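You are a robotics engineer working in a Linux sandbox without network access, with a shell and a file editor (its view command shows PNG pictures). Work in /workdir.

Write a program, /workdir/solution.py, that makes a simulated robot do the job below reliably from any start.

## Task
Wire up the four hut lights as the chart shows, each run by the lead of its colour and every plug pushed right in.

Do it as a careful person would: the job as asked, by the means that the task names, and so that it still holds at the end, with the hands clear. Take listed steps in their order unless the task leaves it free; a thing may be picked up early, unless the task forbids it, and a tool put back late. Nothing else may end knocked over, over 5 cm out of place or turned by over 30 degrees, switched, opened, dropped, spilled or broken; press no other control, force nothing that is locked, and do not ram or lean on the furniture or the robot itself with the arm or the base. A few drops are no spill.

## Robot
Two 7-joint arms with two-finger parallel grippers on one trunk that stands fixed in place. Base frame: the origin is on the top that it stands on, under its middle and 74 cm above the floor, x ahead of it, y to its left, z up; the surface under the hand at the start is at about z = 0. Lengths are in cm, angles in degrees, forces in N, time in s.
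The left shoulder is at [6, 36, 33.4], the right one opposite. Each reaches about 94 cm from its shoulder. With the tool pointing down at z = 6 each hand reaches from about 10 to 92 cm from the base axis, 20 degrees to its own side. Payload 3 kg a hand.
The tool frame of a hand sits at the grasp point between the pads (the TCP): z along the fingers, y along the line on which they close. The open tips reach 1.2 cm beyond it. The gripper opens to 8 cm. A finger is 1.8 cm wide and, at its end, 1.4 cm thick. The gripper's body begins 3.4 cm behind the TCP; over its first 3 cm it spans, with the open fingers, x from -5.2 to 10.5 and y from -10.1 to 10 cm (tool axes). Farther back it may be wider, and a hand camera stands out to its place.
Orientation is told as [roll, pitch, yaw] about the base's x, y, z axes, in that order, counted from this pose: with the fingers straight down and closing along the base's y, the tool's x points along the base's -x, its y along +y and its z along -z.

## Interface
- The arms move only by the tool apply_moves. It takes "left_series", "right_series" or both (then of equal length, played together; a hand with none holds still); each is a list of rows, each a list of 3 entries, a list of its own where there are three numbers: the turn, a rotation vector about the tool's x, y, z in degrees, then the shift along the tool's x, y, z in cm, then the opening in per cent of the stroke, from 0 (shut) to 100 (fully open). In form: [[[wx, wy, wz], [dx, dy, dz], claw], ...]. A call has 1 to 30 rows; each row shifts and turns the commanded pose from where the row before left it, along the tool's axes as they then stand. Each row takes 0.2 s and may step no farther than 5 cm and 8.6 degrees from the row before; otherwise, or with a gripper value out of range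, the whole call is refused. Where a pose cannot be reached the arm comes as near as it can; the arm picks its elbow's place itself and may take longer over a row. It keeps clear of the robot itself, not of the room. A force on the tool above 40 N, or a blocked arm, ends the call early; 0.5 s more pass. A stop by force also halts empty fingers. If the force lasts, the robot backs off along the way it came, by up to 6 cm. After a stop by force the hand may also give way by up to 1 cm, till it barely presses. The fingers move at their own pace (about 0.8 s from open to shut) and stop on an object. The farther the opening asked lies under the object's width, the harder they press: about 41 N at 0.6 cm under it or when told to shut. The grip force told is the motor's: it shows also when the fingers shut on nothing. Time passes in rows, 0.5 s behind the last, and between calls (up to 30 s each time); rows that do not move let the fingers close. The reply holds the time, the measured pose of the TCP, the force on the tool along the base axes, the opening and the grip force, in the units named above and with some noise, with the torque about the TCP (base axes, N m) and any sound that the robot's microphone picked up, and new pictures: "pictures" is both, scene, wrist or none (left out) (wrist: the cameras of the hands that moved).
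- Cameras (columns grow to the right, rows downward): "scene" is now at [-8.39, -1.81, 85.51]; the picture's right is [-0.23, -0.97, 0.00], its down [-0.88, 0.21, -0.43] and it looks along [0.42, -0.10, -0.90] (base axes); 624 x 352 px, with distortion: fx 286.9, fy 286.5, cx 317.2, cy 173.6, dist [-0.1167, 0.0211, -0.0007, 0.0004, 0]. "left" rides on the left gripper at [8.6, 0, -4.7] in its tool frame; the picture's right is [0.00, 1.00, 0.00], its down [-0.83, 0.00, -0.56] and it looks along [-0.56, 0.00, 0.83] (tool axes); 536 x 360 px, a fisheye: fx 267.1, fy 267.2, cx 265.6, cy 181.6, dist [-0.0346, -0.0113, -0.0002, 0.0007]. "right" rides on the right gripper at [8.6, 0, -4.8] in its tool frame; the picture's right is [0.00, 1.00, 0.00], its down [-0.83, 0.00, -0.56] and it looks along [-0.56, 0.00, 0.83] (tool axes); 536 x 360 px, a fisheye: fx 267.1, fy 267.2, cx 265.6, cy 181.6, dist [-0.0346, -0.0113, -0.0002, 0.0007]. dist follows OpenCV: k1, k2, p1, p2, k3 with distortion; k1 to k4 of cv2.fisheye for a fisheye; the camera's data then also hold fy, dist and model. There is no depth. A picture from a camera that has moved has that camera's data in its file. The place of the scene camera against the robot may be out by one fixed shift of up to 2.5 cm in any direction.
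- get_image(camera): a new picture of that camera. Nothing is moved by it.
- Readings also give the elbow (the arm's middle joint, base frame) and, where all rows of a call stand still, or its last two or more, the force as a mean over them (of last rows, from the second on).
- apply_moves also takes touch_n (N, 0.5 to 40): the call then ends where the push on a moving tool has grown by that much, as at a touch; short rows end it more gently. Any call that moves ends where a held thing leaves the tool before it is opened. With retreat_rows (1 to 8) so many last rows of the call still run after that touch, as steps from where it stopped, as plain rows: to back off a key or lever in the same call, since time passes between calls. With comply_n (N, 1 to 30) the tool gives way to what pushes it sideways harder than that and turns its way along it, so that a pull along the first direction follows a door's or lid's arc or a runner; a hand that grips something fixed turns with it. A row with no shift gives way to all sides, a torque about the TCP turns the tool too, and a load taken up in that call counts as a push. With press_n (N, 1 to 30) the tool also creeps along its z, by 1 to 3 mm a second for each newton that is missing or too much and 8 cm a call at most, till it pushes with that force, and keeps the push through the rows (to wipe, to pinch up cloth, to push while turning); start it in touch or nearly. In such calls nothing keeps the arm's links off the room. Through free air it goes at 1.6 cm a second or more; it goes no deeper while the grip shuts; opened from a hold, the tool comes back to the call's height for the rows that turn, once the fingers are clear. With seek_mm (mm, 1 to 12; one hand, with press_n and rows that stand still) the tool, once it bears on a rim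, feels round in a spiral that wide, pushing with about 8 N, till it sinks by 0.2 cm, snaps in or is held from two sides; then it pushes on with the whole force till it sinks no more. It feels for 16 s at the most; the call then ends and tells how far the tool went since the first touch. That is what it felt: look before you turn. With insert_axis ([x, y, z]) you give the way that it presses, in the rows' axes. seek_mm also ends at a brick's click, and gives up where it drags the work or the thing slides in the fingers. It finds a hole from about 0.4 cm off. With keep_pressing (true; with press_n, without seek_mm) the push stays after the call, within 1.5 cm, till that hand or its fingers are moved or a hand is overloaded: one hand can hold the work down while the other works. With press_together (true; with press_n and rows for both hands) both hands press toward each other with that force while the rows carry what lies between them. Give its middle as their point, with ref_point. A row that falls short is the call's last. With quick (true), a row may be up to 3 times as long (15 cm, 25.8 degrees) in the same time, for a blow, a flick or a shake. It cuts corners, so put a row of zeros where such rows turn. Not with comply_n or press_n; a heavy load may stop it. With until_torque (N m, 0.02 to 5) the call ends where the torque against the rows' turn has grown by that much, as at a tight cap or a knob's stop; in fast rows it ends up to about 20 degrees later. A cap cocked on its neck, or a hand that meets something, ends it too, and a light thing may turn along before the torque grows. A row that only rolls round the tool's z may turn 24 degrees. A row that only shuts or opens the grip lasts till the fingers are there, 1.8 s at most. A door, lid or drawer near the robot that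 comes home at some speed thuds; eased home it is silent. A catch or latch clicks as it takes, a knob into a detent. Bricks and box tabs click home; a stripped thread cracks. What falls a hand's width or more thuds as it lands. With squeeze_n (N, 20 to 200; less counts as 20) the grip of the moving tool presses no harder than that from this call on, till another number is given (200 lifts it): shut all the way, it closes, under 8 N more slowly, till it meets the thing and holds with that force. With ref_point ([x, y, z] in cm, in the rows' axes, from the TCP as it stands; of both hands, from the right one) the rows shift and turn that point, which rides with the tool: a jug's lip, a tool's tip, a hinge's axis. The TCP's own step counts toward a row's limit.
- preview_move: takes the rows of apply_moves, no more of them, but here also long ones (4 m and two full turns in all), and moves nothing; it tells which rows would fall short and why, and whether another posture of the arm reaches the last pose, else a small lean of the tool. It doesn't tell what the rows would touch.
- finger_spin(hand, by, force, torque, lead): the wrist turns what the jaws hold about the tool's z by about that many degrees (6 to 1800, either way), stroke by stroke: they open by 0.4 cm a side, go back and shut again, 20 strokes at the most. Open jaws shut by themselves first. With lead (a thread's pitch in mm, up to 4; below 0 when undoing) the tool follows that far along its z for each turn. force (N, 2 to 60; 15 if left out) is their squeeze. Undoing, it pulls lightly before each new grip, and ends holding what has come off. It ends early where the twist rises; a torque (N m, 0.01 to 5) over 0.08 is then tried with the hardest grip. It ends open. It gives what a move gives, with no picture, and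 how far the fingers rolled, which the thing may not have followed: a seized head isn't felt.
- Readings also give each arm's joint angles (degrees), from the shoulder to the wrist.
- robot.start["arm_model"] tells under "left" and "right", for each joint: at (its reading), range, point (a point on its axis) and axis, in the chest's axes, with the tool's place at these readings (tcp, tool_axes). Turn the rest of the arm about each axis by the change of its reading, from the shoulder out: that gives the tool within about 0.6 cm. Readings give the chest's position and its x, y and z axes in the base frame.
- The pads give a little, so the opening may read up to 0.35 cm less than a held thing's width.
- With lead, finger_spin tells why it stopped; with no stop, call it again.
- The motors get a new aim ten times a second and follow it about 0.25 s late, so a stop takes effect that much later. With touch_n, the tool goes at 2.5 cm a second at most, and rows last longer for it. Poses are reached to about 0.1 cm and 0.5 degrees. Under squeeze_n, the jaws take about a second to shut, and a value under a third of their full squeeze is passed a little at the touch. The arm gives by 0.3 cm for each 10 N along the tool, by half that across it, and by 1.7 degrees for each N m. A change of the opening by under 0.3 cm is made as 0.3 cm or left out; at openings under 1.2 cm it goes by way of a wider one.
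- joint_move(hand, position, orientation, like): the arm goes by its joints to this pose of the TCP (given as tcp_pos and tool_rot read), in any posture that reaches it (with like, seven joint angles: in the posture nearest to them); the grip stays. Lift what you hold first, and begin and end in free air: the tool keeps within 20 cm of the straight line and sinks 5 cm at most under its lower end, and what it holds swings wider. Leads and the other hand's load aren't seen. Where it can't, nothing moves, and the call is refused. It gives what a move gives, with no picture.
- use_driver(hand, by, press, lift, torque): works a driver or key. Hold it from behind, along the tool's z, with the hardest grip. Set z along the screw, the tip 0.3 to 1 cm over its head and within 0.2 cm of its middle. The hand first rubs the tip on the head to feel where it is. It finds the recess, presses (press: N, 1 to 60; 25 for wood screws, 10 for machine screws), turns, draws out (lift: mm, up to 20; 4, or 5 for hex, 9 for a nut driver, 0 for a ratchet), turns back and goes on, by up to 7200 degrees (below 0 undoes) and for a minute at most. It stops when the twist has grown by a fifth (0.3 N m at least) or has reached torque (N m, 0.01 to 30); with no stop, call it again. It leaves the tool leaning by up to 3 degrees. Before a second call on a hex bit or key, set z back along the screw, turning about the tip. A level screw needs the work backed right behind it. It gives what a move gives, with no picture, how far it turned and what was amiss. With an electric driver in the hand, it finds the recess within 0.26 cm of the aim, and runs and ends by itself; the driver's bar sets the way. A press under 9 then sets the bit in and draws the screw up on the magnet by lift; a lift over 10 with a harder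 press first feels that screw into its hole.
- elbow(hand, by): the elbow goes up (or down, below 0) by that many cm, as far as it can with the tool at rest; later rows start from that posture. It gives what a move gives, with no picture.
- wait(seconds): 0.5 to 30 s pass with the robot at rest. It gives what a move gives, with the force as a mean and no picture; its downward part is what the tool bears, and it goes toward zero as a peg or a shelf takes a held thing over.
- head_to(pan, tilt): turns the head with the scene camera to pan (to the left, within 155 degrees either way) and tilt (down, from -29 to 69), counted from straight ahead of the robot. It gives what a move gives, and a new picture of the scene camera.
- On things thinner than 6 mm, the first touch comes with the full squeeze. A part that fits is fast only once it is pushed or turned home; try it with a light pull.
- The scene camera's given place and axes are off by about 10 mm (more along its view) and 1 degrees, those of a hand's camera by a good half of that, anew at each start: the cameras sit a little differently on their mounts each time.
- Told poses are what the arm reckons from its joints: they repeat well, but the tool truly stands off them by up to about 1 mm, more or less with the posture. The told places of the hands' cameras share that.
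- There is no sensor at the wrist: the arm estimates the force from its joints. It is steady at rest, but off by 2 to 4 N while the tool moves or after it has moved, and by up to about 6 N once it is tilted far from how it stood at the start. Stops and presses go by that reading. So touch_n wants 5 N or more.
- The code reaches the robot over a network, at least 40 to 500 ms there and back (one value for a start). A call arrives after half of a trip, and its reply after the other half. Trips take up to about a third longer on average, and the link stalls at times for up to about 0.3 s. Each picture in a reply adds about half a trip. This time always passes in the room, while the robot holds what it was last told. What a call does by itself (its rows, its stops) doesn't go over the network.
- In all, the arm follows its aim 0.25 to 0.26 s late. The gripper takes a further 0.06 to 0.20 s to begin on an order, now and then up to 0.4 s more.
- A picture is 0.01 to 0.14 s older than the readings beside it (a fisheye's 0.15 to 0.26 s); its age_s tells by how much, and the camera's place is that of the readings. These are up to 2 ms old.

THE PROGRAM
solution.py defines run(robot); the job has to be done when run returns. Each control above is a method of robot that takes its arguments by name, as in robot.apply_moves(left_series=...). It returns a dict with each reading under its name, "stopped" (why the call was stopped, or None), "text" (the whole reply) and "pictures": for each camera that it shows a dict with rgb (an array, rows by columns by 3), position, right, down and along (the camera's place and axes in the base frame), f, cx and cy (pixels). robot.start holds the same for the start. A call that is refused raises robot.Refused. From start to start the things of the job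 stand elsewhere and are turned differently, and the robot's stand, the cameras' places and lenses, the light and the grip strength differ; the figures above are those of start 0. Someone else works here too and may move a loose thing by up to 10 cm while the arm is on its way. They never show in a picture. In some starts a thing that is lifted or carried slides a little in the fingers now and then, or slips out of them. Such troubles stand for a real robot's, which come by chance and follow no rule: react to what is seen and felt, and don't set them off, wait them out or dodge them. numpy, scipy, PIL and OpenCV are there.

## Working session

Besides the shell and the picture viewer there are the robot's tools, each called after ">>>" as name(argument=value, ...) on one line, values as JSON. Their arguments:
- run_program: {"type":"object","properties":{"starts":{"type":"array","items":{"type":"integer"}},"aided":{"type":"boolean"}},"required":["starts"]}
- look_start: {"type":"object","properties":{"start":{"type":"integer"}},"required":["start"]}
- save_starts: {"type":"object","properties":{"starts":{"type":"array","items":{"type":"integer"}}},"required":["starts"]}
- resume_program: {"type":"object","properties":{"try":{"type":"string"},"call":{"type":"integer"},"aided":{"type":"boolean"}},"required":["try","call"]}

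Start 0 reads:
t: 0.0
left_tcp_pos: [62.51, -1.17, 34.9]
left_tool_rot: [0.0, 0.0, 0.0]
left_contact_force: [0.0, 0.0, 0.0]
left_moment: [0.0, 0.0, 0.0]
left_finger_gap: 8.0
left_gripper_force: 0.1
left_joint angles: [30.1, 22.7, 4.0, 85.1, -1.6, 72.4, 34.2]
left_elbow: [22.8, 25.59, 59.4]
right_tcp_pos: [48.08, -45.01, 33.08]
right_tool_rot: [0.0, 0.0, 0.1]
right_contact_force: [0.0, 0.0, 0.0]
right_moment: [0.0, 0.0, 0.0]
right_finger_gap: 8.0
right_gripper_force: 0.1
right_joint angles: [-11.6, -20.1, -0.4, 140.2, -0.2, 60.0, -12.0]
right_elbow: [2.89, -35.4, 65.9]
chest position: [0.01, -0.01, 33.4]
chest axes: [[1.0, 0.0004, 0.0], [-0.0004, 1.0, 0.0], [0.0, 0.0, 1.0]]
head pan, tilt: [-13.3, 64.7]
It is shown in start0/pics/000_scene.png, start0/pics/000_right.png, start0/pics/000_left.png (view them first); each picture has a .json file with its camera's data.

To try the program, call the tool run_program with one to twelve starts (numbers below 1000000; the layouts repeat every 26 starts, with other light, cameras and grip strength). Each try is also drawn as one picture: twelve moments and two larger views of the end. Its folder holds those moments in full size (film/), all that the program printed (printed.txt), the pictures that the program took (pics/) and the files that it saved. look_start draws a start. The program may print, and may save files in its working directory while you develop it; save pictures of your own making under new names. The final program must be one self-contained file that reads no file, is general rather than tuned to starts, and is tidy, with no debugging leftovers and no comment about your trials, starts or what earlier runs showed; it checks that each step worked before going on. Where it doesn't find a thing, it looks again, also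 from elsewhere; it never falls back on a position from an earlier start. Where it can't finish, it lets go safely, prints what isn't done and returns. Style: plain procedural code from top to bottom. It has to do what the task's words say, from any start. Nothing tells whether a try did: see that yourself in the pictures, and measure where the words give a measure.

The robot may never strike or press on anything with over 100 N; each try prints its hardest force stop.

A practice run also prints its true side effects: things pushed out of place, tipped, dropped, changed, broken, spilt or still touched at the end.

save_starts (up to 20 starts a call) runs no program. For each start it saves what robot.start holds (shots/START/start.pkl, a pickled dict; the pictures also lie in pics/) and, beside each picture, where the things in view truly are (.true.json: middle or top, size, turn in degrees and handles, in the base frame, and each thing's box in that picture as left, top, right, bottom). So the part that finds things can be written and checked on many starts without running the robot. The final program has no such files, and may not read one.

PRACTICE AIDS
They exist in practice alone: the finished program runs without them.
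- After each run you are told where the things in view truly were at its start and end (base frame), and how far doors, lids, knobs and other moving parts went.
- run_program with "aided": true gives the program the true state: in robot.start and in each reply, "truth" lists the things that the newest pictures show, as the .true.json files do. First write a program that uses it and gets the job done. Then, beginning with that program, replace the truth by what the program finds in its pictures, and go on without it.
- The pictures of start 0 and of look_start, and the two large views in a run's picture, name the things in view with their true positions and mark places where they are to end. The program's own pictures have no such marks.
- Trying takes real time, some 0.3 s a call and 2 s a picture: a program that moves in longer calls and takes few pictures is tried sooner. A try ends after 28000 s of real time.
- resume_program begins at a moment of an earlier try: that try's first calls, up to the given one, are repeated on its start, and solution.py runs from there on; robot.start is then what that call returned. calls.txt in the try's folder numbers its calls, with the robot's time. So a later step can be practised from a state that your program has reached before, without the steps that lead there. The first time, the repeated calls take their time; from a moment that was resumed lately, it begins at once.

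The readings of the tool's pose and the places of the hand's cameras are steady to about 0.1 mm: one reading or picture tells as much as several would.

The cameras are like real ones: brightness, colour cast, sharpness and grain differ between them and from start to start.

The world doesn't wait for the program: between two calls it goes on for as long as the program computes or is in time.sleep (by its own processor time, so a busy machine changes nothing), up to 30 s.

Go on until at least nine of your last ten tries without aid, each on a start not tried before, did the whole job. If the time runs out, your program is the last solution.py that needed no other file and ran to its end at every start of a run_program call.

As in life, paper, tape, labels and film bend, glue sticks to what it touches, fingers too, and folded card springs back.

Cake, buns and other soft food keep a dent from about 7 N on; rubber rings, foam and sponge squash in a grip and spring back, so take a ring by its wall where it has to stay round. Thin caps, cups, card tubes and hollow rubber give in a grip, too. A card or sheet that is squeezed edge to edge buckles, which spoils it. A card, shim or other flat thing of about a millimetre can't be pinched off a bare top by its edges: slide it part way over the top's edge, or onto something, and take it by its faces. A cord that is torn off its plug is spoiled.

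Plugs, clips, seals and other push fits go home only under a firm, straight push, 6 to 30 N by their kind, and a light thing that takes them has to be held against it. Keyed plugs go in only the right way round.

```bash
cd /workdir; ls -laR . | head -50; cat start0/pics/*.json; nproc; free -g; python3 -c "import sys,cv2,scipy,numpy; print(sys.version, cv2.__version__, scipy.__version__, numpy.__version__)"; pip list 2>/dev/null
```

```text
.:
total 16
drwxr-xr-x  4 agent agent 4096 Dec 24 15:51 .
drwxr-xr-x 22 root  root  4096 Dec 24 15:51 ..
drwxr-xr-x  2 agent agent 4096 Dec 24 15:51 pics
drwxr-xr-x  3 agent agent 4096 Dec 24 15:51 start0

./pics:
total 8
drwxr-xr-x 2 agent agent 4096 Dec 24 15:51 .
drwxr-xr-x 4 agent agent 4096 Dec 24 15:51 ..

./start0:
total 12
drwxr-xr-x 3 agent agent 4096 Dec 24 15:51 .
drwxr-xr-x 4 agent agent 4096 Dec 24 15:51 ..
drwxr-xr-x 2 agent agent 4096 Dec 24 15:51 pics

./start0/pics:
total 888
drwxr-xr-x 2 agent agent   4096 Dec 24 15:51 .
drwxr-xr-x 3 agent agent   4096 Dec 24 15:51 ..
-rw-r--r-- 1 agent agent    271 Jan  1  1970 000_left.json
-rw-r--r-- 1 agent agent 291946 Jan  1  1970 000_left.png
-rw-r--r-- 1 agent agent    270 Jan  1  1970 000_right.json
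-rw-r--r-- 1 agent agent 250277 Jan  1  1970 000_right.png
-rw-r--r-- 1 agent agent    275 Jan  1  1970 000_scene.json
-rw-r--r-- 1 agent agent 335944 Jan  1  1970 000_scene.png
{"position": [53.98, -1.2, 39.65], "right": [-0.0007, 1.0, -0.0018], "down": [0.8276, 0.0016, 0.5614], "along": [0.5614, -0.0012, -0.8276], "f": 267.1, "cx": 265.6, "cy": 181.6, "fy": 267.2, "dist": [-0.0346, -0.0113, -0.0002, 0.0007], "model": "fisheye", "age_s": 0.204}{"position": [39.53, -44.94, 37.89], "right": [-0.0015, 1.0, -0.0012], "down": [0.8275, 0.0019, 0.5615], "along": [0.5615, -0.0, -0.8275], "f": 267.1, "cx": 265.6, "cy": 181.6, "fy": 267.2, "dist": [-0.0346, -0.0113, -0.0002, 0.0007], "model": "fisheye", "age_s": 0.245}{"position": [-8.39, -1.81, 85.51], "right": [-0.2301, -0.9732, 0.0], "down": [-0.8799, 0.2081, -0.4273], "along": [0.4158, -0.0983, -0.9041], "f": 286.9, "cx": 317.2, "cy": 173.6, "fy": 286.5, "dist": [-0.1167, 0.0211, -0.0007, 0.0004, 0], "model": "radial", "age_s": 0.025}2
               total        used        free      shared  buff/cache   available
Mem:               3           0           3           0           0           3
Swap:              0           0           0
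3.13.15 (main, Aug  5 2026, 12:25:43) [GCC 15.3.0] 4.12.0 1.16.1 2.3.5
```

View /workdir/start0/pics/000_scene.png

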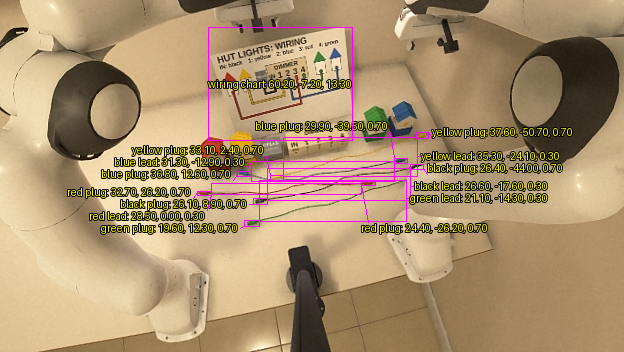

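View /workdir/start0/pics/000_right.png

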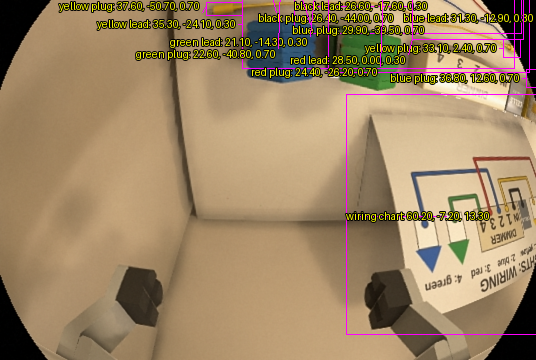

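View /workdir/start0/pics/000_left.png

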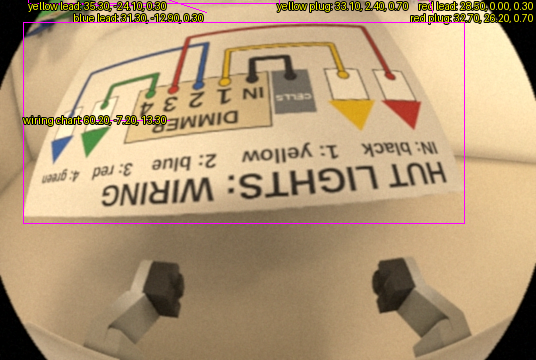

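>>> save_starts(starts=[0,1,2,3,4,5,6,7,8,9,10,11,12])

```text
shots/0: start.pkl, pics/000_scene.true.json, pics/000_right.true.json, pics/000_left.true.json
shots/1: start.pkl, pics/000_scene.true.json, pics/000_right.true.json, pics/000_left.true.json
shots/2: start.pkl, pics/000_scene.true.json, pics/000_right.true.json, pics/000_left.true.json
shots/3: start.pkl, pics/000_scene.true.json, pics/000_right.true.json, pics/000_left.true.json
shots/4: start.pkl, pics/000_scene.true.json, pics/000_right.true.json, pics/000_left.true.json
shots/5: start.pkl, pics/000_scene.true.json, pics/000_right.true.json, pics/000_left.true.json
shots/6: start.pkl, pics/000_scene.true.json, pics/000_right.true.json, pics/000_left.true.json
shots/7: start.pkl, pics/000_scene.true.json, pics/000_right.true.json, pics/000_left.true.json
shots/8: start.pkl, pics/000_scene.true.json, pics/000_right.true.json, pics/000_left.true.json
shots/9: start.pkl, pics/000_scene.true.json, pics/000_right.true.json, pics/000_left.true.json
shots/10: start.pkl, pics/000_scene.true.json, pics/000_right.true.json, pics/000_left.true.json
shots/11: start.pkl, pics/000_scene.true.json, pics/000_right.true.json, pics/000_left.true.json
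shots/12: start.pkl, pics/000_scene.true.json, pics/000_right.true.json, pics/000_left.true.json
```

```bash
cd /workdir; ls -R shots/0; cat shots/0/pics/000_scene.true.json; echo; python3 -c "
import pickle
d=pickle.load(open('shots/0/start.pkl','rb'))
for k,v in d.items():
    if k=='pictures':
        for c,p in v.items(): print(c,{a:(b if a!='rgb' else b.shape) for a,b in p.items()})
    else: print(k,':',v)
"
```

```text
shots/0:
pics
start.pkl

shots/0/pics:
000_left.json
000_left.png
000_left.true.json
000_right.json
000_right.png
000_right.true.json
000_scene.json
000_scene.png
000_scene.true.json
{"time_s": 0.0, "things": [{"name": "black lead", "centre": [26.6, -17.6, 0.3], "corners": [[26.0, 6.8, 0.7], [26.4, -41.9, 0.7], [26.4, -41.9, 0.7], [26.0, 6.8, 0.7]], "top_z": 0.7, "box": [267, 168, 410, 200]}, {"name": "black plug", "centre": [26.1, 8.9, 0.7], "size": [1.4, 1.4, 4.6], "yaw": 180.0, "tilt": 90, "foot_top_z": [-0.1, 1.5], "box": [253, 198, 267, 204]}, {"name": "black plug", "centre": [26.4, -44.0, 0.7], "size": [1.4, 1.4, 4.6], "yaw": -1.0, "tilt": 90, "foot_top_z": [-0.1, 1.5], "box": [410, 164, 423, 169]}, {"name": "yellow lead", "centre": [35.3, -24.1, 0.3], "corners": [[33.3, 0.3, 0.7], [37.5, -48.6, 0.7], [37.5, -48.6, 0.7], [33.3, 0.3, 0.7]], "top_z": 0.7, "box": [283, 137, 417, 176]}, {"name": "yellow plug", "centre": [33.1, 2.4, 0.7], "size": [1.4, 1.4, 4.6], "yaw": 3.0, "tilt": 90, "foot_top_z": [0.0, 1.4], "box": [270, 175, 283, 180]}, {"name": "yellow plug", "centre": [37.6, -50.7, 0.7], "size": [1.4, 1.4, 4.6], "yaw": -173.0, "tilt": 90, "foot_top_z": [0.0, 1.4], "box": [416, 132, 428, 138]}, {"name": "blue lead", "centre": [31.3, -12.9, 0.3], "corners": [[30.0, -37.4, 0.7], [30.0, -37.4, 0.7], [35.8, 10.7, 0.7], [35.8, 10.7, 0.7]], "top_z":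 0.7, "box": [251, 161, 394, 181]}, {"name": "blue plug", "centre": [36.8, 12.6, 0.7], "size": [1.4, 1.4, 4.6], "yaw": 157.0, "tilt": 90, "foot_top_z": [0.0, 1.4], "box": [237, 171, 251, 176]}, {"name": "blue plug", "centre": [29.9, -39.5, 0.7], "size": [1.4, 1.4, 4.6], "yaw": -21.0, "tilt": 90, "foot_top_z": [0.0, 1.4], "box": [394, 158, 407, 163]}, {"name": "red lead", "centre": [28.5, 0.0, 0.3], "corners": [[24.7, -24.1, 0.7], [24.7, -24.1, 0.7], [32.3, 24.1, 0.7], [32.3, 24.1, 0.7]], "top_z": 0.7, "box": [211, 183, 361, 194]}, {"name": "red plug", "centre": [32.7, 26.2, 0.7], "size": [1.4, 1.4, 4.6], "yaw": -26.0, "tilt": 90, "foot_top_z": [0.0, 1.4], "box": [197, 191, 211, 195]}, {"name": "red plug", "centre": [24.4, -26.2, 0.7], "size": [1.4, 1.4, 4.6], "yaw": 178.0, "tilt": 90, "foot_top_z": [0.0, 1.4], "box": [361, 180, 375, 185]}, {"name": "green lead", "centre": [21.1, -14.3, 0.3], "corners": [[19.8, 10.2, 0.7], [22.5, -38.7, 0.7], [22.5, -38.7, 0.7], [19.8, 10.2, 0.7]], "top_z": 0.7, "box": [259, 180, 406, 221]}, {"name": "green plug", "centre": [19.6, 12.3, 0.7], "size": [1.4, 1.4, 4.6], "yaw": -2.0, "tilt": 90, "foot_top_z": [0.0, 1.4], "box": [244, 220, 259, 226]}, {"name": "green plug", "centre": [22.6, -40.8, 0.7], "size": [1.4, 1.4, 4.6], "yaw": -171.0, "tilt": 90, "foot_top_z": [0.0, 1.4]}, {"name": "wiring chart", "centre": [60.2, -7.2, 13.3], "size": [42.0, 19.3, 26.5], "yaw": -85.0, "tilt": 0, "foot_top_z": [0.0, 26.5], "box": [208, 27, 352, 140]}]}
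stopped : None
text : t: 0.0
left_tcp_pos: [62.51, -1.17, 34.9]
left_tool_rot: [0.0, 0.0, 0.0]
left_contact_force: [0.0, 0.0, 0.0]
left_moment: [0.0, 0.0, 0.0]
left_finger_gap: 8.0
left_gripper_force: 0.1
left_joint angles: [30.1, 22.7, 4.0, 85.1, -1.6, 72.4, 34.2]
left_elbow: [22.8, 25.59, 59.4]
right_tcp_pos: [48.08, -45.01, 33.08]
right_tool_rot: [0.0, 0.0, 0.1]
right_contact_force: [0.0, 0.0, 0.0]
right_moment: [0.0, 0.0, 0.0]
right_finger_gap: 8.0
right_gripper_force: 0.1
right_joint angles: [-11.6, -20.1, -0.4, 140.2, -0.2, 60.0, -12.0]
right_elbow: [2.89, -35.4, 65.9]
chest position: [0.01, -0.01, 33.4]
chest axes: [[1.0, 0.0004, 0.0], [-0.0004, 1.0, 0.0], [0.0, 0.0, 1.0]]
head pan, tilt: [-13.3, 64.7]
t : 0.0
left_tcp_pos : [62.51, -1.17, 34.9]
left_tool_rot : [0.0, 0.0, 0.0]
left_contact_force : [0.0, 0.0, 0.0]
left_moment : [0.0, 0.0, 0.0]
left_finger_gap : 8.0
left_gripper_force : 0.1
left_joint angles : [30.1, 22.7, 4.0, 85.1, -1.6, 72.4, 34.2]
left_elbow : [22.8, 25.59, 59.4]
right_tcp_pos : [48.08, -45.01, 33.08]
right_tool_rot : [0.0, 0.0, 0.1]
right_contact_force : [0.0, 0.0, 0.0]
right_moment : [0.0, 0.0, 0.0]
right_finger_gap : 8.0
right_gripper_force : 0.1
right_joint angles : [-11.6, -20.1, -0.4, 140.2, -0.2, 60.0, -12.0]
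right_elbow : [2.89, -35.4, 65.9]
chest position : [0.01, -0.01, 33.4]
chest axes : [[1.0, 0.0004, 0.0], [-0.0004, 1.0, 0.0], [0.0, 0.0, 1.0]]
head pan, tilt : [-13.3, 64.7]
scene {'position': array([-8.39, -1.81, 85.51]), 'right': array([-0.2301, -0.9732,  0.    ]), 'down': array([-0.8799,  0.2081, -0.4273]), 'along': array([ 0.4158, -0.0983, -0.9041]), 'f': 286.9, 'cx': 317.2, 'cy': 173.6, 'fy': 286.5, 'dist': array([-0.1167,  0.0211, -0.0007,  0.0004,  0.    ]), 'model': 'radial', 'age_s': 0.025, 'rgb': (352, 624, 3)}
right {'position': array([ 39.53, -44.94,  37.89]), 'right': array([-0.0015,  1.    , -0.0012]), 'down': array([0.8275, 0.0019, 0.5615]), 'along': array([ 0.5615, -0.    , -0.8275]), 'f': 267.1, 'cx': 265.6, 'cy': 181.6, 'fy': 267.2, 'dist': array([-0.0346, -0.0113, -0.0002,  0.0007]), 'model': 'fisheye', 'age_s': 0.245, 'rgb': (360, 536, 3)}
left {'position': array([53.98, -1.2 , 39.65]), 'right': array([-7.0e-04,  1.0e+00, -1.8e-03]), 'down': array([0.8276, 0.0016, 0.5614]), 'along': array([ 0.5614, -0.0012, -0.8276]), 'f': 267.1, 'cx': 265.6, 'cy': 181.6, 'fy': 267.2, 'dist': array([-0.0346, -0.0113, -0.0002,  0.0007]), 'model': 'fisheye', 'age_s': 0.204, 'rgb': (360, 536, 3)}
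arm_model : {'left': {'at': [30.05, 22.66, 4.04, 85.06, -1.58, 72.36, 34.25], 'range': [[-164.0, 164.0], [-99.0, 99.0], [-164.0, 164.0], [6.0, 174.0], [-164.0, 164.0], [-33.0, 179.0], [-209.0, 119.0]], 'point': [[6.0, 36.0, 0.0], [6.0, 36.0, 0.0], [16.54, 29.9, 29.16], [22.82, 25.6, 25.99], [55.25, 3.78, 22.21], [55.25, 3.78, 22.21], [62.52, -1.18, 11.5]], 'axis': [[0.0, 0.0, -1.0], [0.5008, 0.8656, 0.0], [-0.3334, 0.1929, -0.9228], [0.5558, 0.8309, -0.0271], [-0.7874, 0.5366, 0.3033], [0.5629, 0.8265, -0.0008], [0.0008, 0.0004, 1.0]], 'slides': [False, False, False, False, False, False, False], 'tcp': [62.51, -1.19, 1.5], 'tool_axes': [[-1.0, 0.0002, 0.0008], [0.0002, 1.0, -0.0004], [-0.0008, -0.0004, -1.0]]}, 'right': {'at': [-11.64, -20.13, -0.44, 140.21, -0.18, 59.96, -12.0], 'range': [[-164.0, 164.0], [-99.0, 99.0], [-164.0, 164.0], [6.0, 174.0], [-164.0, 164.0], [-33.0, 179.0], [-209.0, 119.0]], 'point': [[6.0, -36.0, 0.0], [6.0, -36.0, 0.0], [-4.65, -33.81, 29.67], [2.92, -35.43, 32.51], [39.47, -43.2, 20.4], [39.47, -43.2, 20.4], [48.07, -45.03, 9.7]], 'axis': [[0.0, 0.0, 1.0], [0.2018, 0.9794, 0.0], [-0.3371, 0.0695, 0.9389], [0.2089, 0.9779, 0.0026], [0.8465, -0.1794, -0.5012], [0.2073, 0.9783, 0.0], [-0.0008, 0.0001, -1.0]], 'slides': [False, False, False, False, False, False, False], 'tcp': [48.06, -45.02, -0.3], 'tool_axes': [[-1.0, -0.0006, 0.0008], [-0.0006, 1.0, 0.0001], [-0.0008, 0.0001, -1.0]]}}
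```

>>> save_starts(starts=[13,14,15,16,17,18,19,20,21,22,23,24,25])

```text
shots/13: start.pkl, pics/000_scene.true.json, pics/000_right.true.json, pics/000_left.true.json
shots/14: start.pkl, pics/000_scene.true.json, pics/000_right.true.json, pics/000_left.true.json
shots/15: start.pkl, pics/000_scene.true.json, pics/000_right.true.json, pics/000_left.true.json
shots/16: start.pkl, pics/000_scene.true.json, pics/000_right.true.json, pics/000_left.true.json
shots/17: start.pkl, pics/000_scene.true.json, pics/000_right.true.json, pics/000_left.true.json
shots/18: start.pkl, pics/000_scene.true.json, pics/000_right.true.json, pics/000_left.true.json
shots/19: start.pkl, pics/000_scene.true.json, pics/000_right.true.json, pics/000_left.true.json
shots/20: start.pkl, pics/000_scene.true.json, pics/000_right.true.json, pics/000_left.true.json
shots/21: start.pkl, pics/000_scene.true.json, pics/000_right.true.json, pics/000_left.true.json
shots/22: start.pkl, pics/000_scene.true.json, pics/000_right.true.json, pics/000_left.true.json
shots/23: start.pkl, pics/000_scene.true.json, pics/000_right.true.json, pics/000_left.true.json
shots/24: start.pkl, pics/000_scene.true.json, pics/000_right.true.json, pics/000_left.true.json
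shots/25: start.pkl, pics/000_scene.true.json, pics/000_right.true.json, pics/000_left.true.json
```

```bash
cd /workdir; mkdir -p v; cat > mont.py <<'E'
import sys,cv2,numpy as np
def mont(ims,cols,out,scale=1):
    ims=[cv2.resize(i,None,fx=scale,fy=scale,interpolation=cv2.INTER_CUBIC) if scale!=1 else i for i in ims]
    h=max(i.shape[0] for i in ims);w=max(i.shape[1] for i in ims)
    rows=(len(ims)+cols-1)//cols
    M=np.zeros((rows*h,cols*w,3),np.uint8)
    for k,i in enumerate(ims):
        M[k//cols*h:k//cols*h+i.shape[0],k%cols*w:k%cols*w+i.shape[1]]=i
    cv2.imwrite(out,M)
if __name__=='__main__':
    out,cols,scale=sys.argv[1],int(sys.argv[2]),float(sys.argv[3])
    mont([cv2.imread(f) for f in sys.argv[4:]],cols,out,scale)
E
python3 -c "
import cv2
from mont import mont
ims=[cv2.imread(f'shots/{s}/pics/000_scene.png') for s in range(26)]
print([i.shape for i in ims])
mont([ims[0][10:250,170:470]],1,'v/a.png',4)
mont(ims[1:10],3,'v/b.png',1)
"
```

```text
[(352, 624, 3), (352, 624, 3), (352, 624, 3), (352, 624, 3), (352, 624, 3), (352, 624, 3), (352, 624, 3), (352, 624, 3), (352, 624, 3), (352, 624, 3), (352, 624, 3), (352, 624, 3), (352, 624, 3), (352, 624, 3), (352, 624, 3), (352, 624, 3), (352, 624, 3), (352, 624, 3), (352, 624, 3), (352, 624, 3), (352, 624, 3), (352, 624, 3), (352, 624, 3), (352, 624, 3), (352, 624, 3), (352, 624, 3)]
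```

View /workdir/v/a.png

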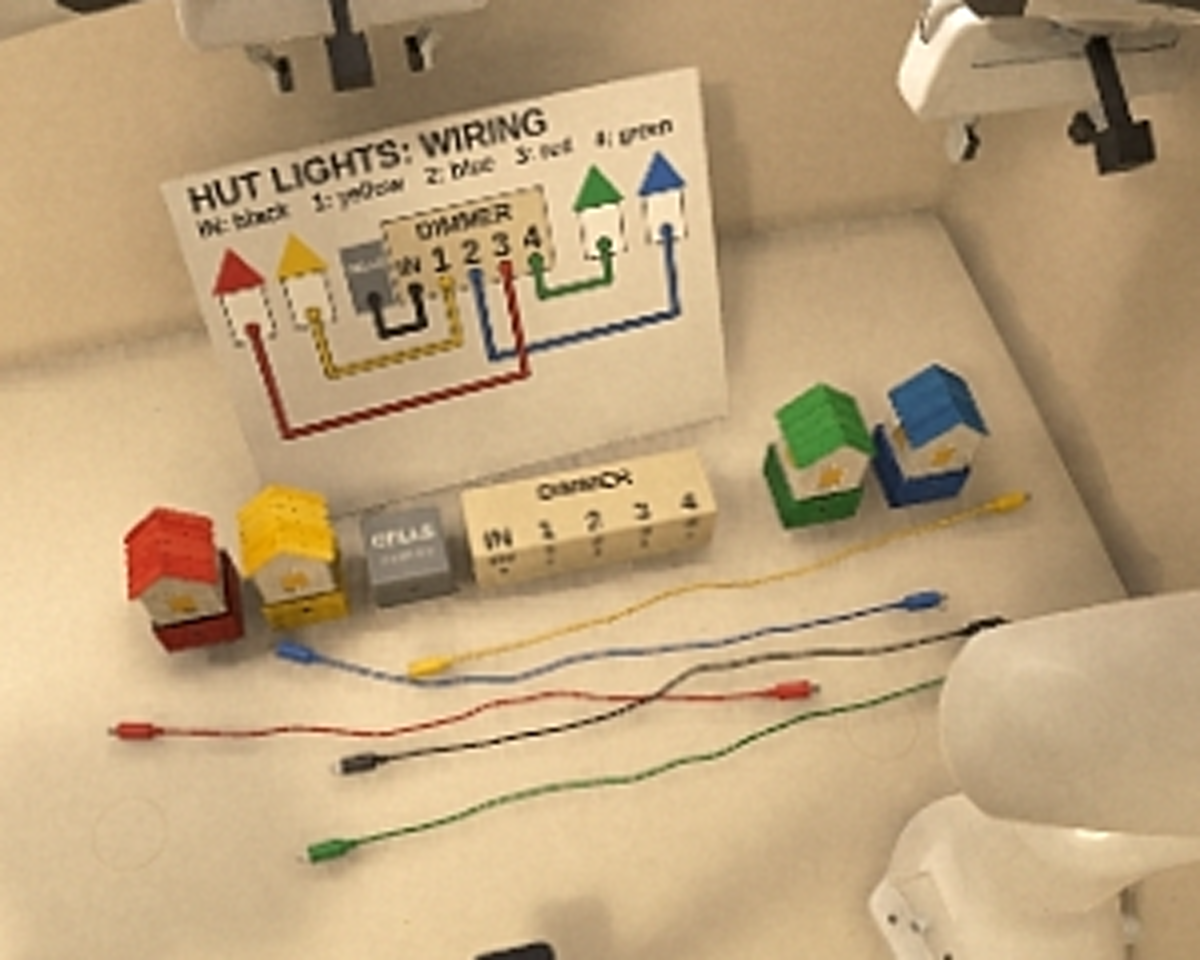

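View /workdir/v/b.png

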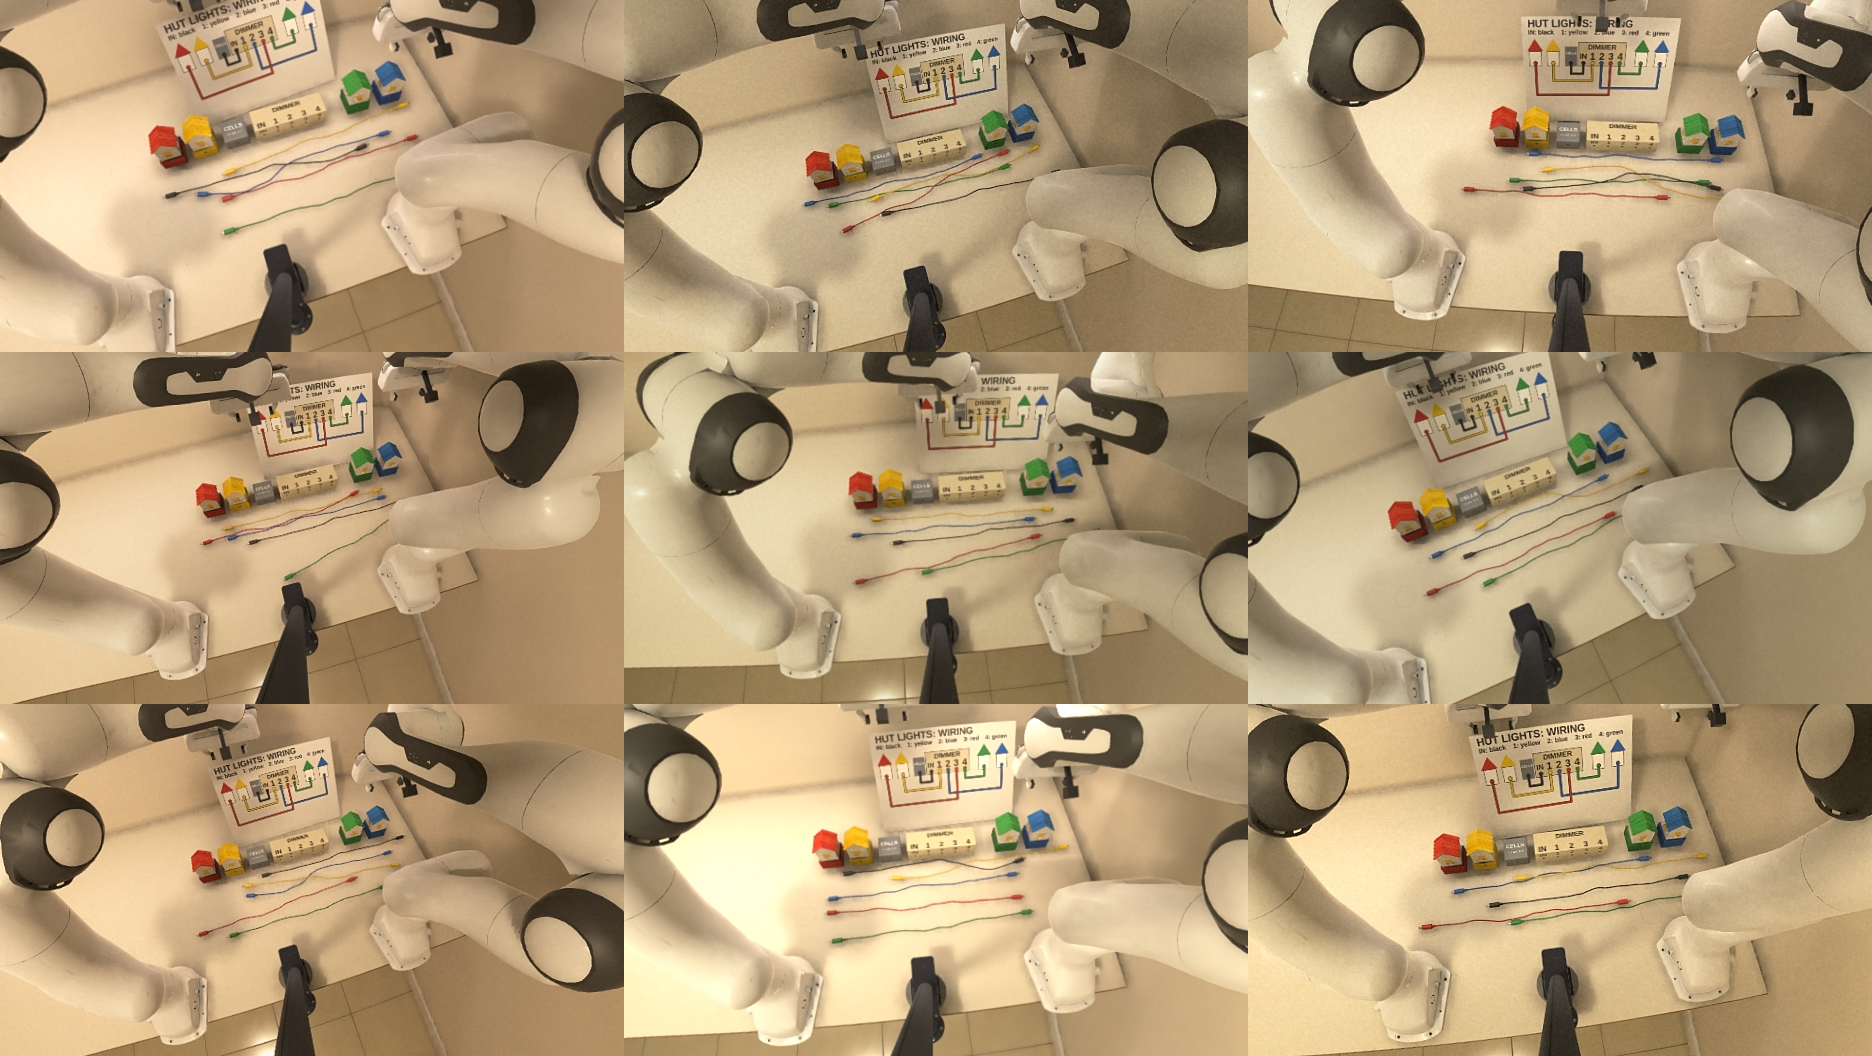

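```bash
cd /workdir; python3 -c "
import cv2
from mont import mont
ims=[cv2.imread(f'shots/{s}/pics/000_scene.png') for s in range(26)]
mont([i[0:260,120:520] for i in ims[10:26]],4,'v/b.png',1.2)
"
python3 -c "
import json,pickle
import numpy as np
for s in range(26):
    t=json.load(open(f'shots/{s}/pics/000_scene.true.json'))['things']
    d=pickle.load(open(f'shots/{s}/start.pkl','rb'))
    print(s,' '.join(f\"{x['name'][:3]}({x['centre'][0]:.0f},{x['centre'][1]:.0f})\" for x in t if 'lead' not in x['name']), d['left_tcp_pos'],d['right_tcp_pos'],d['pictures']['scene']['f'],d['pictures']['left']['f'],d['chest position'])
print({x['name'] for s in range(26) for c in ('scene','left','right') for x in json.load(open(f'shots/{s}/pics/000_{c}.true.json'))['things']})
"
```

```text
0 bla(26,9) bla(26,-44) yel(33,2) yel(38,-51) blu(37,13) blu(30,-40) red(33,26) red(24,-26) gre(20,12) gre(23,-41) wir(60,-7) [62.51, -1.17, 34.9] [48.08, -45.01, 33.08] 286.9 267.1 [0.01, -0.01, 33.4]
1 bla(31,23) bla(28,-30) yel(33,6) yel(37,-47) blu(29,15) blu(30,-38) red(26,9) red(26,-45) gre(17,10) gre(17,-43) wir(60,-9) [62.21, 0.36, 30.78] [36.63, -42.32, 28.4] 342.8 267.1 [0.0, -0.02, 33.41]
2 bla(26,4) bla(26,-49) yel(32,7) yel(36,-46) blu(36,26) blu(38,-27) red(25,16) red(37,-36) gre(33,19) gre(32,-34) wir(60,-21) [57.0, -0.21, 33.23] [41.2, -42.32, 34.93] 314.1 267.1 [-0.01, 0.0, 33.4]
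3 bla(26,12) bla(28,-40) yel(32,8) yel(26,-44) blu(37,12) blu(37,-41) red(25,29) red(25,-24) gre(29,16) gre(30,-37) wir(59,-6) [55.78, -4.51, 32.03] [38.9, -43.13, 29.5] 328.6 267.1 [0.0, -0.0, 33.4]
4 bla(26,9) bla(28,-44) yel(34,16) yel(34,-37) blu(30,16) blu(31,-38) red(30,24) red(35,-29) gre(12,0) gre(26,-51) wir(59,-20) [48.47, -1.63, 32.18] [46.61, -45.54, 30.79] 273.4 267.1 [0.0, 0.0, 33.41]
5 bla(27,10) bla(30,-43) yel(35,17) yel(34,-37) blu(30,23) blu(31,-30) red(16,22) red(25,-31) gre(17,2) gre(25,-50) wir(60,-19) [55.81, -4.44, 26.67] [38.12, -37.58, 26.57] 306.9 267.1 [-0.01, -0.0, 33.39]
6 bla(28,8) bla(27,-45) yel(35,2) yel(32,-50) blu(32,16) blu(35,-37) red(22,20) red(23,-33) gre(19,6) gre(22,-48) wir(61,-12) [61.92, -1.62, 29.16] [43.83, -41.97, 34.68] 325.9 267.1 [-0.01, 0.02, 33.4]
7 bla(36,1) bla(37,-52) yel(34,8) yel(26,-45) blu(30,8) blu(32,-44) red(21,26) red(25,-28) gre(18,16) gre(19,-37) wir(61,-12) [61.06, 1.69, 33.45] [35.87, -36.77, 33.62] 262.3 267.1 [0.01, 0.02, 33.4]
8 bla(37,20) bla(35,-32) yel(34,6) yel(39,-47) blu(29,24) blu(31,-29) red(25,25) red(24,-28) gre(16,23) gre(19,-30) wir(61,-12) [59.53, 3.01, 35.51] [41.88, -34.95, 27.3] 309.6 267.1 [0.01, -0.0, 33.4]
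9 bla(23,14) bla(24,-39) yel(30,7) yel(30,-46) blu(28,24) blu(31,-29) red(19,33) red(19,-20) gre(18,9) wir(54,-7) [60.84, 8.06, 26.73] [54.35, -41.2, 30.46] 330.3 267.1 [0.02, -0.01, 33.4]
10 bla(26,10) bla(29,-43) yel(33,10) yel(34,-43) blu(29,22) blu(31,-31) red(24,22) red(23,-32) gre(16,8) gre(24,-44) wir(63,-24) [48.53, 0.43, 35.88] [35.42, -43.23, 33.57] 286.3 267.1 [-0.0, 0.0, 33.4]
11 bla(28,7) bla(27,-46) yel(37,17) yel(37,-36) blu(36,8) blu(33,-45) red(28,25) red(17,-27) gre(22,14) gre(16,-39) wir(58,-9) [48.41, 2.82, 35.31] [48.11, -47.52, 32.62] 288.1 267.1 [0.02, -0.02, 33.39]
12 bla(28,-1) bla(37,-52) yel(33,8) yel(34,-45) blu(34,18) blu(36,-35) red(30,24) red(24,-29) gre(15,1) gre(28,-51) wir(62,-22) [55.69, -5.13, 34.55] [47.12, -45.12, 29.78] 269.8 267.1 [0.01, 0.0, 33.4]
13 bla(27,2) bla(30,-51) yel(38,3) yel(36,-50) blu(36,14) blu(31,-39) red(30,13) red(25,-40) gre(17,-3) gre(24,-56) wir(58,-13) [48.51, -0.43, 30.76] [33.43, -47.04, 27.31] 327.5 267.1 [-0.0, 0.01, 33.41]
14 bla(23,4) bla(29,-48) yel(33,-0) yel(35,-53) blu(26,21) blu(36,-31) red(32,20) red(25,-33) gre(22,10) gre(17,-43) wir(62,-16) [60.9, -3.83, 35.26] [29.12, -45.14, 32.91] 342.2 267.1 [-0.0, 0.01, 33.42]
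15 bla(12,0) bla(30,-48) yel(32,10) yel(33,-43) blu(37,28) blu(36,-25) red(29,12) red(33,-40) gre(16,13) gre(16,-40) wir(62,-14) [52.0, 1.98, 33.46] [48.86, -44.43, 33.81] 258.9 267.1 [-0.0, -0.01, 33.4]
16 bla(27,7) bla(30,-45) yel(36,11) yel(37,-42) blu(31,11) blu(25,-42) red(27,25) red(18,-27) gre(19,-1) gre(30,-53) wir(62,-19) [58.49, 0.69, 36.29] [45.51, -46.09, 27.27] 331.0 267.1 [-0.01, -0.01, 33.4]
17 bla(28,4) bla(29,-49) yel(32,9) yel(37,-43) blu(34,22) blu(30,-30) red(29,26) red(36,-26) gre(29,18) gre(35,-34) wir(60,-7) [55.77, -5.06, 34.85] [33.03, -41.07, 34.3] 301.3 267.1 [0.0, -0.02, 33.42]
18 bla(36,2) bla(34,-51) yel(32,9) yel(29,-44) blu(31,16) blu(30,-38) red(29,28) red(36,-24) gre(20,2) gre(22,-51) wir(61,-20) [58.5, -6.93, 29.17] [31.56, -36.85, 35.57] 327.5 267.1 [-0.01, -0.01, 33.4]
19 bla(27,10) bla(26,-44) yel(35,9) yel(37,-44) blu(30,25) blu(30,-28) red(17,23) red(24,-29) gre(23,14) gre(18,-39) wir(61,-11) [54.13, 10.73, 28.19] [43.07, -35.82, 32.98] 280.2 267.1 [-0.01, -0.0, 33.42]
20 bla(26,7) bla(25,-46) yel(28,7) yel(37,-45) blu(37,12) blu(30,-40) red(36,20) red(21,-31) gre(21,4) gre(19,-49) wir(63,-7) [55.81, -4.46, 29.6] [42.0, -45.25, 30.84] 262.0 267.1 [-0.02, -0.0, 33.41]
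21 bla(28,-4) bla(26,-57) yel(35,5) yel(37,-48) blu(28,14) blu(35,-39) red(25,5) red(18,-48) gre(20,-5) gre(19,-58) wir(60,-10) [51.74, -6.51, 35.68] [46.51, -48.48, 30.24] 316.5 267.1 [0.0, -0.01, 33.4]
22 bla(37,14) bla(37,-39) yel(34,-4) yel(41,-56) blu(33,20) blu(32,-33) red(29,18) red(29,-35) gre(18,8) gre(23,-45) wir(62,-4) [59.5, -2.46, 36.44] [35.5, -43.26, 29.4] 296.2 267.1 [-0.01, 0.02, 33.41]
23 bla(28,11) bla(27,-43) yel(34,4) yel(32,-49) blu(32,24) blu(29,-29) red(26,24) red(24,-29) gre(13,7) gre(23,-45) wir(60,-6) [52.97, -4.47, 30.88] [36.09, -47.44, 32.17] 310.2 267.1 [0.01, 0.0, 33.4]
24 bla(36,17) bla(36,-37) yel(35,7) yel(27,-45) blu(30,23) blu(33,-29) red(35,25) red(20,-26) gre(21,14) gre(26,-39) wir(61,-23) [65.85, 0.97, 29.18] [36.34, -46.38, 32.83] 316.8 267.1 [0.0, -0.01, 33.42]
25 bla(21,14) bla(22,-40) yel(27,16) yel(28,-37) blu(32,27) blu(24,-24) red(23,28) red(31,-22) gre(14,22) gre(17,-32) wir(55,-3) [56.04, 2.76, 29.08] [33.63, -34.97, 35.27] 290.5 267.1 [-0.02, 0.01, 33.41]
{'green plug', 'black plug', 'yellow plug', 'yellow lead', 'wiring chart', 'blue lead', 'red lead', 'black lead', 'blue plug', 'red plug', 'green lead'}
```

View /workdir/v/b.png

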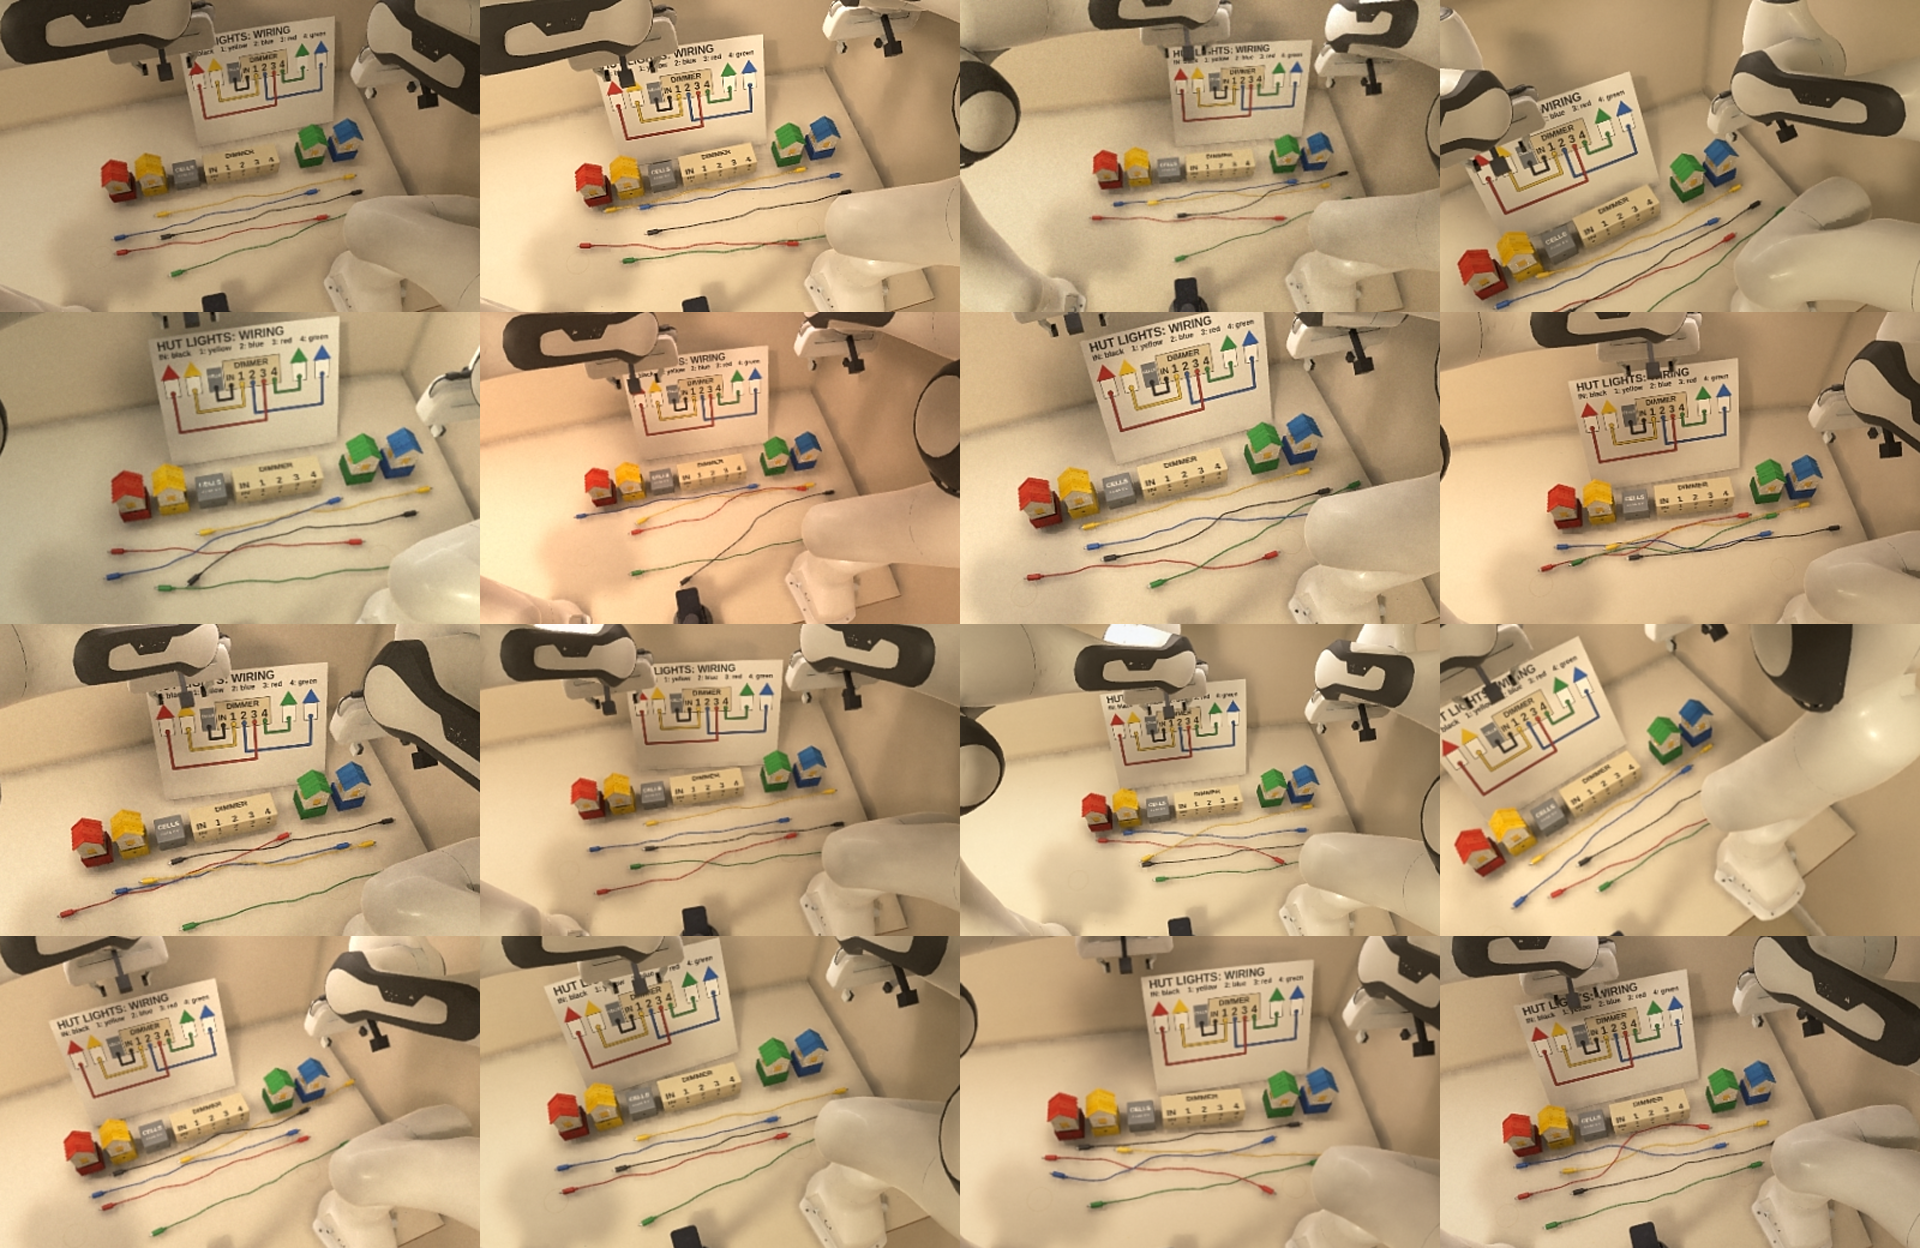

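```bash
cd /workdir; cat > lib0.py <<'E'
import pickle, os, sys, time
import numpy as np, cv2
from scipy.spatial.transform import Rotation as Rot
R0=np.diag([-1.,1.,-1.])
S={}
def rpy2R(r): return Rot.from_euler('xyz',r,degrees=True).as_matrix()@R0
def R2rpy(R): return Rot.from_matrix(R@R0).as_euler('xyz',degrees=True)
def pose(h): return np.array(S['r'][h+'_tcp_pos'],float), rpy2R(S['r'][h+'_tool_rot'])
def note(r):
    S['r']=r
    return r
def rows_to(p0,Ra,p1,Rb,claw,step=4.5,turn=8.0):
    rv=Rot.from_matrix(Ra.T@Rb).as_rotvec(degrees=True)
    n=int(max(1,np.ceil(np.linalg.norm(p1-p0)/step),np.ceil(np.linalg.norm(rv)/turn)))
    rows=[];R=Ra
    for i in range(n):
        rows.append([list(map(float,rv/n)),list(map(float,R.T@(p1-p0)/n)),claw])
        R=R@Rot.from_rotvec(rv/n,degrees=True).as_matrix()
    return rows
def go(robot,h,p,rpy=None,claw=None,step=4.5,**kw):
    p0,Ra=pose(h)
    if claw is None: claw=S.get(h+'claw',100)
    S[h+'claw']=claw
    Rb=Ra if rpy is None else rpy2R(rpy)
    rows=rows_to(p0,Ra,np.array(p,float),Rb,claw,step)
    while rows:
        r=note(robot.apply_moves(**{h+'_series':rows[:30]},**kw)); rows=rows[30:]
        if r['stopped']: break
    print(h,'go',np.round(p,2),rpy,'->',r[h+'_tcp_pos'],r[h+'_tool_rot'],'F',r[h+'_contact_force'],'gap',r[h+'_finger_gap'],'J',r[h+'_joint angles'],r['stopped'],'t',r['t'])
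    return r
N=[0]
def snap(robot,cam,name=''):
    r=robot.get_image(camera=cam)
    p=r['pictures'][cam]
    pickle.dump({k:v for k,v in r.items()}|{'last':{k:v for k,v in S['r'].items() if k!='pictures'}},open(f's{N[0]:02d}_{cam}{name}.pkl','wb'))
    N[0]+=1
    return p
E
cat > ex.py <<'E'
def run(robot):
    note(robot.start)
    print(os.getcwd(), robot.start.keys())
    go(robot,'left',[45,10,36],[0,0,0])
    go(robot,'left',[35,10,30],[0,0,0]); p=snap(robot,'left'); print(S['r']['text'])
    go(robot,'right',[35,-35,30],[0,0,0]); snap(robot,'right')
    snap(robot,'scene')
    for y in (20,10,0,-10,-18):
        if y==-10: go(robot,'right',[35,-50,30],[0,0,0])
        go(robot,'left',[30,y,10],[0,-20,0]); snap(robot,'left')
    go(robot,'left',[30,15,20],[0,0,0])
    for y in (-35,-43):
        go(robot,'right',[33,y,10],[0,-20,0]); snap(robot,'right')
    go(robot,'right',[33,-25,15],[0,0,-90]); snap(robot,'right')
    go(robot,'right',[33,-25,15],[0,0,0]);
    go(robot,'right',[33,-15,15],[0,0,90]); 
    go(robot,'right',[33,-15,15],[40,0,0]); snap(robot,'right')
    snap(robot,'scene')
E
cat lib0.py ex.py > solution.py
```

```text
(no output)
```

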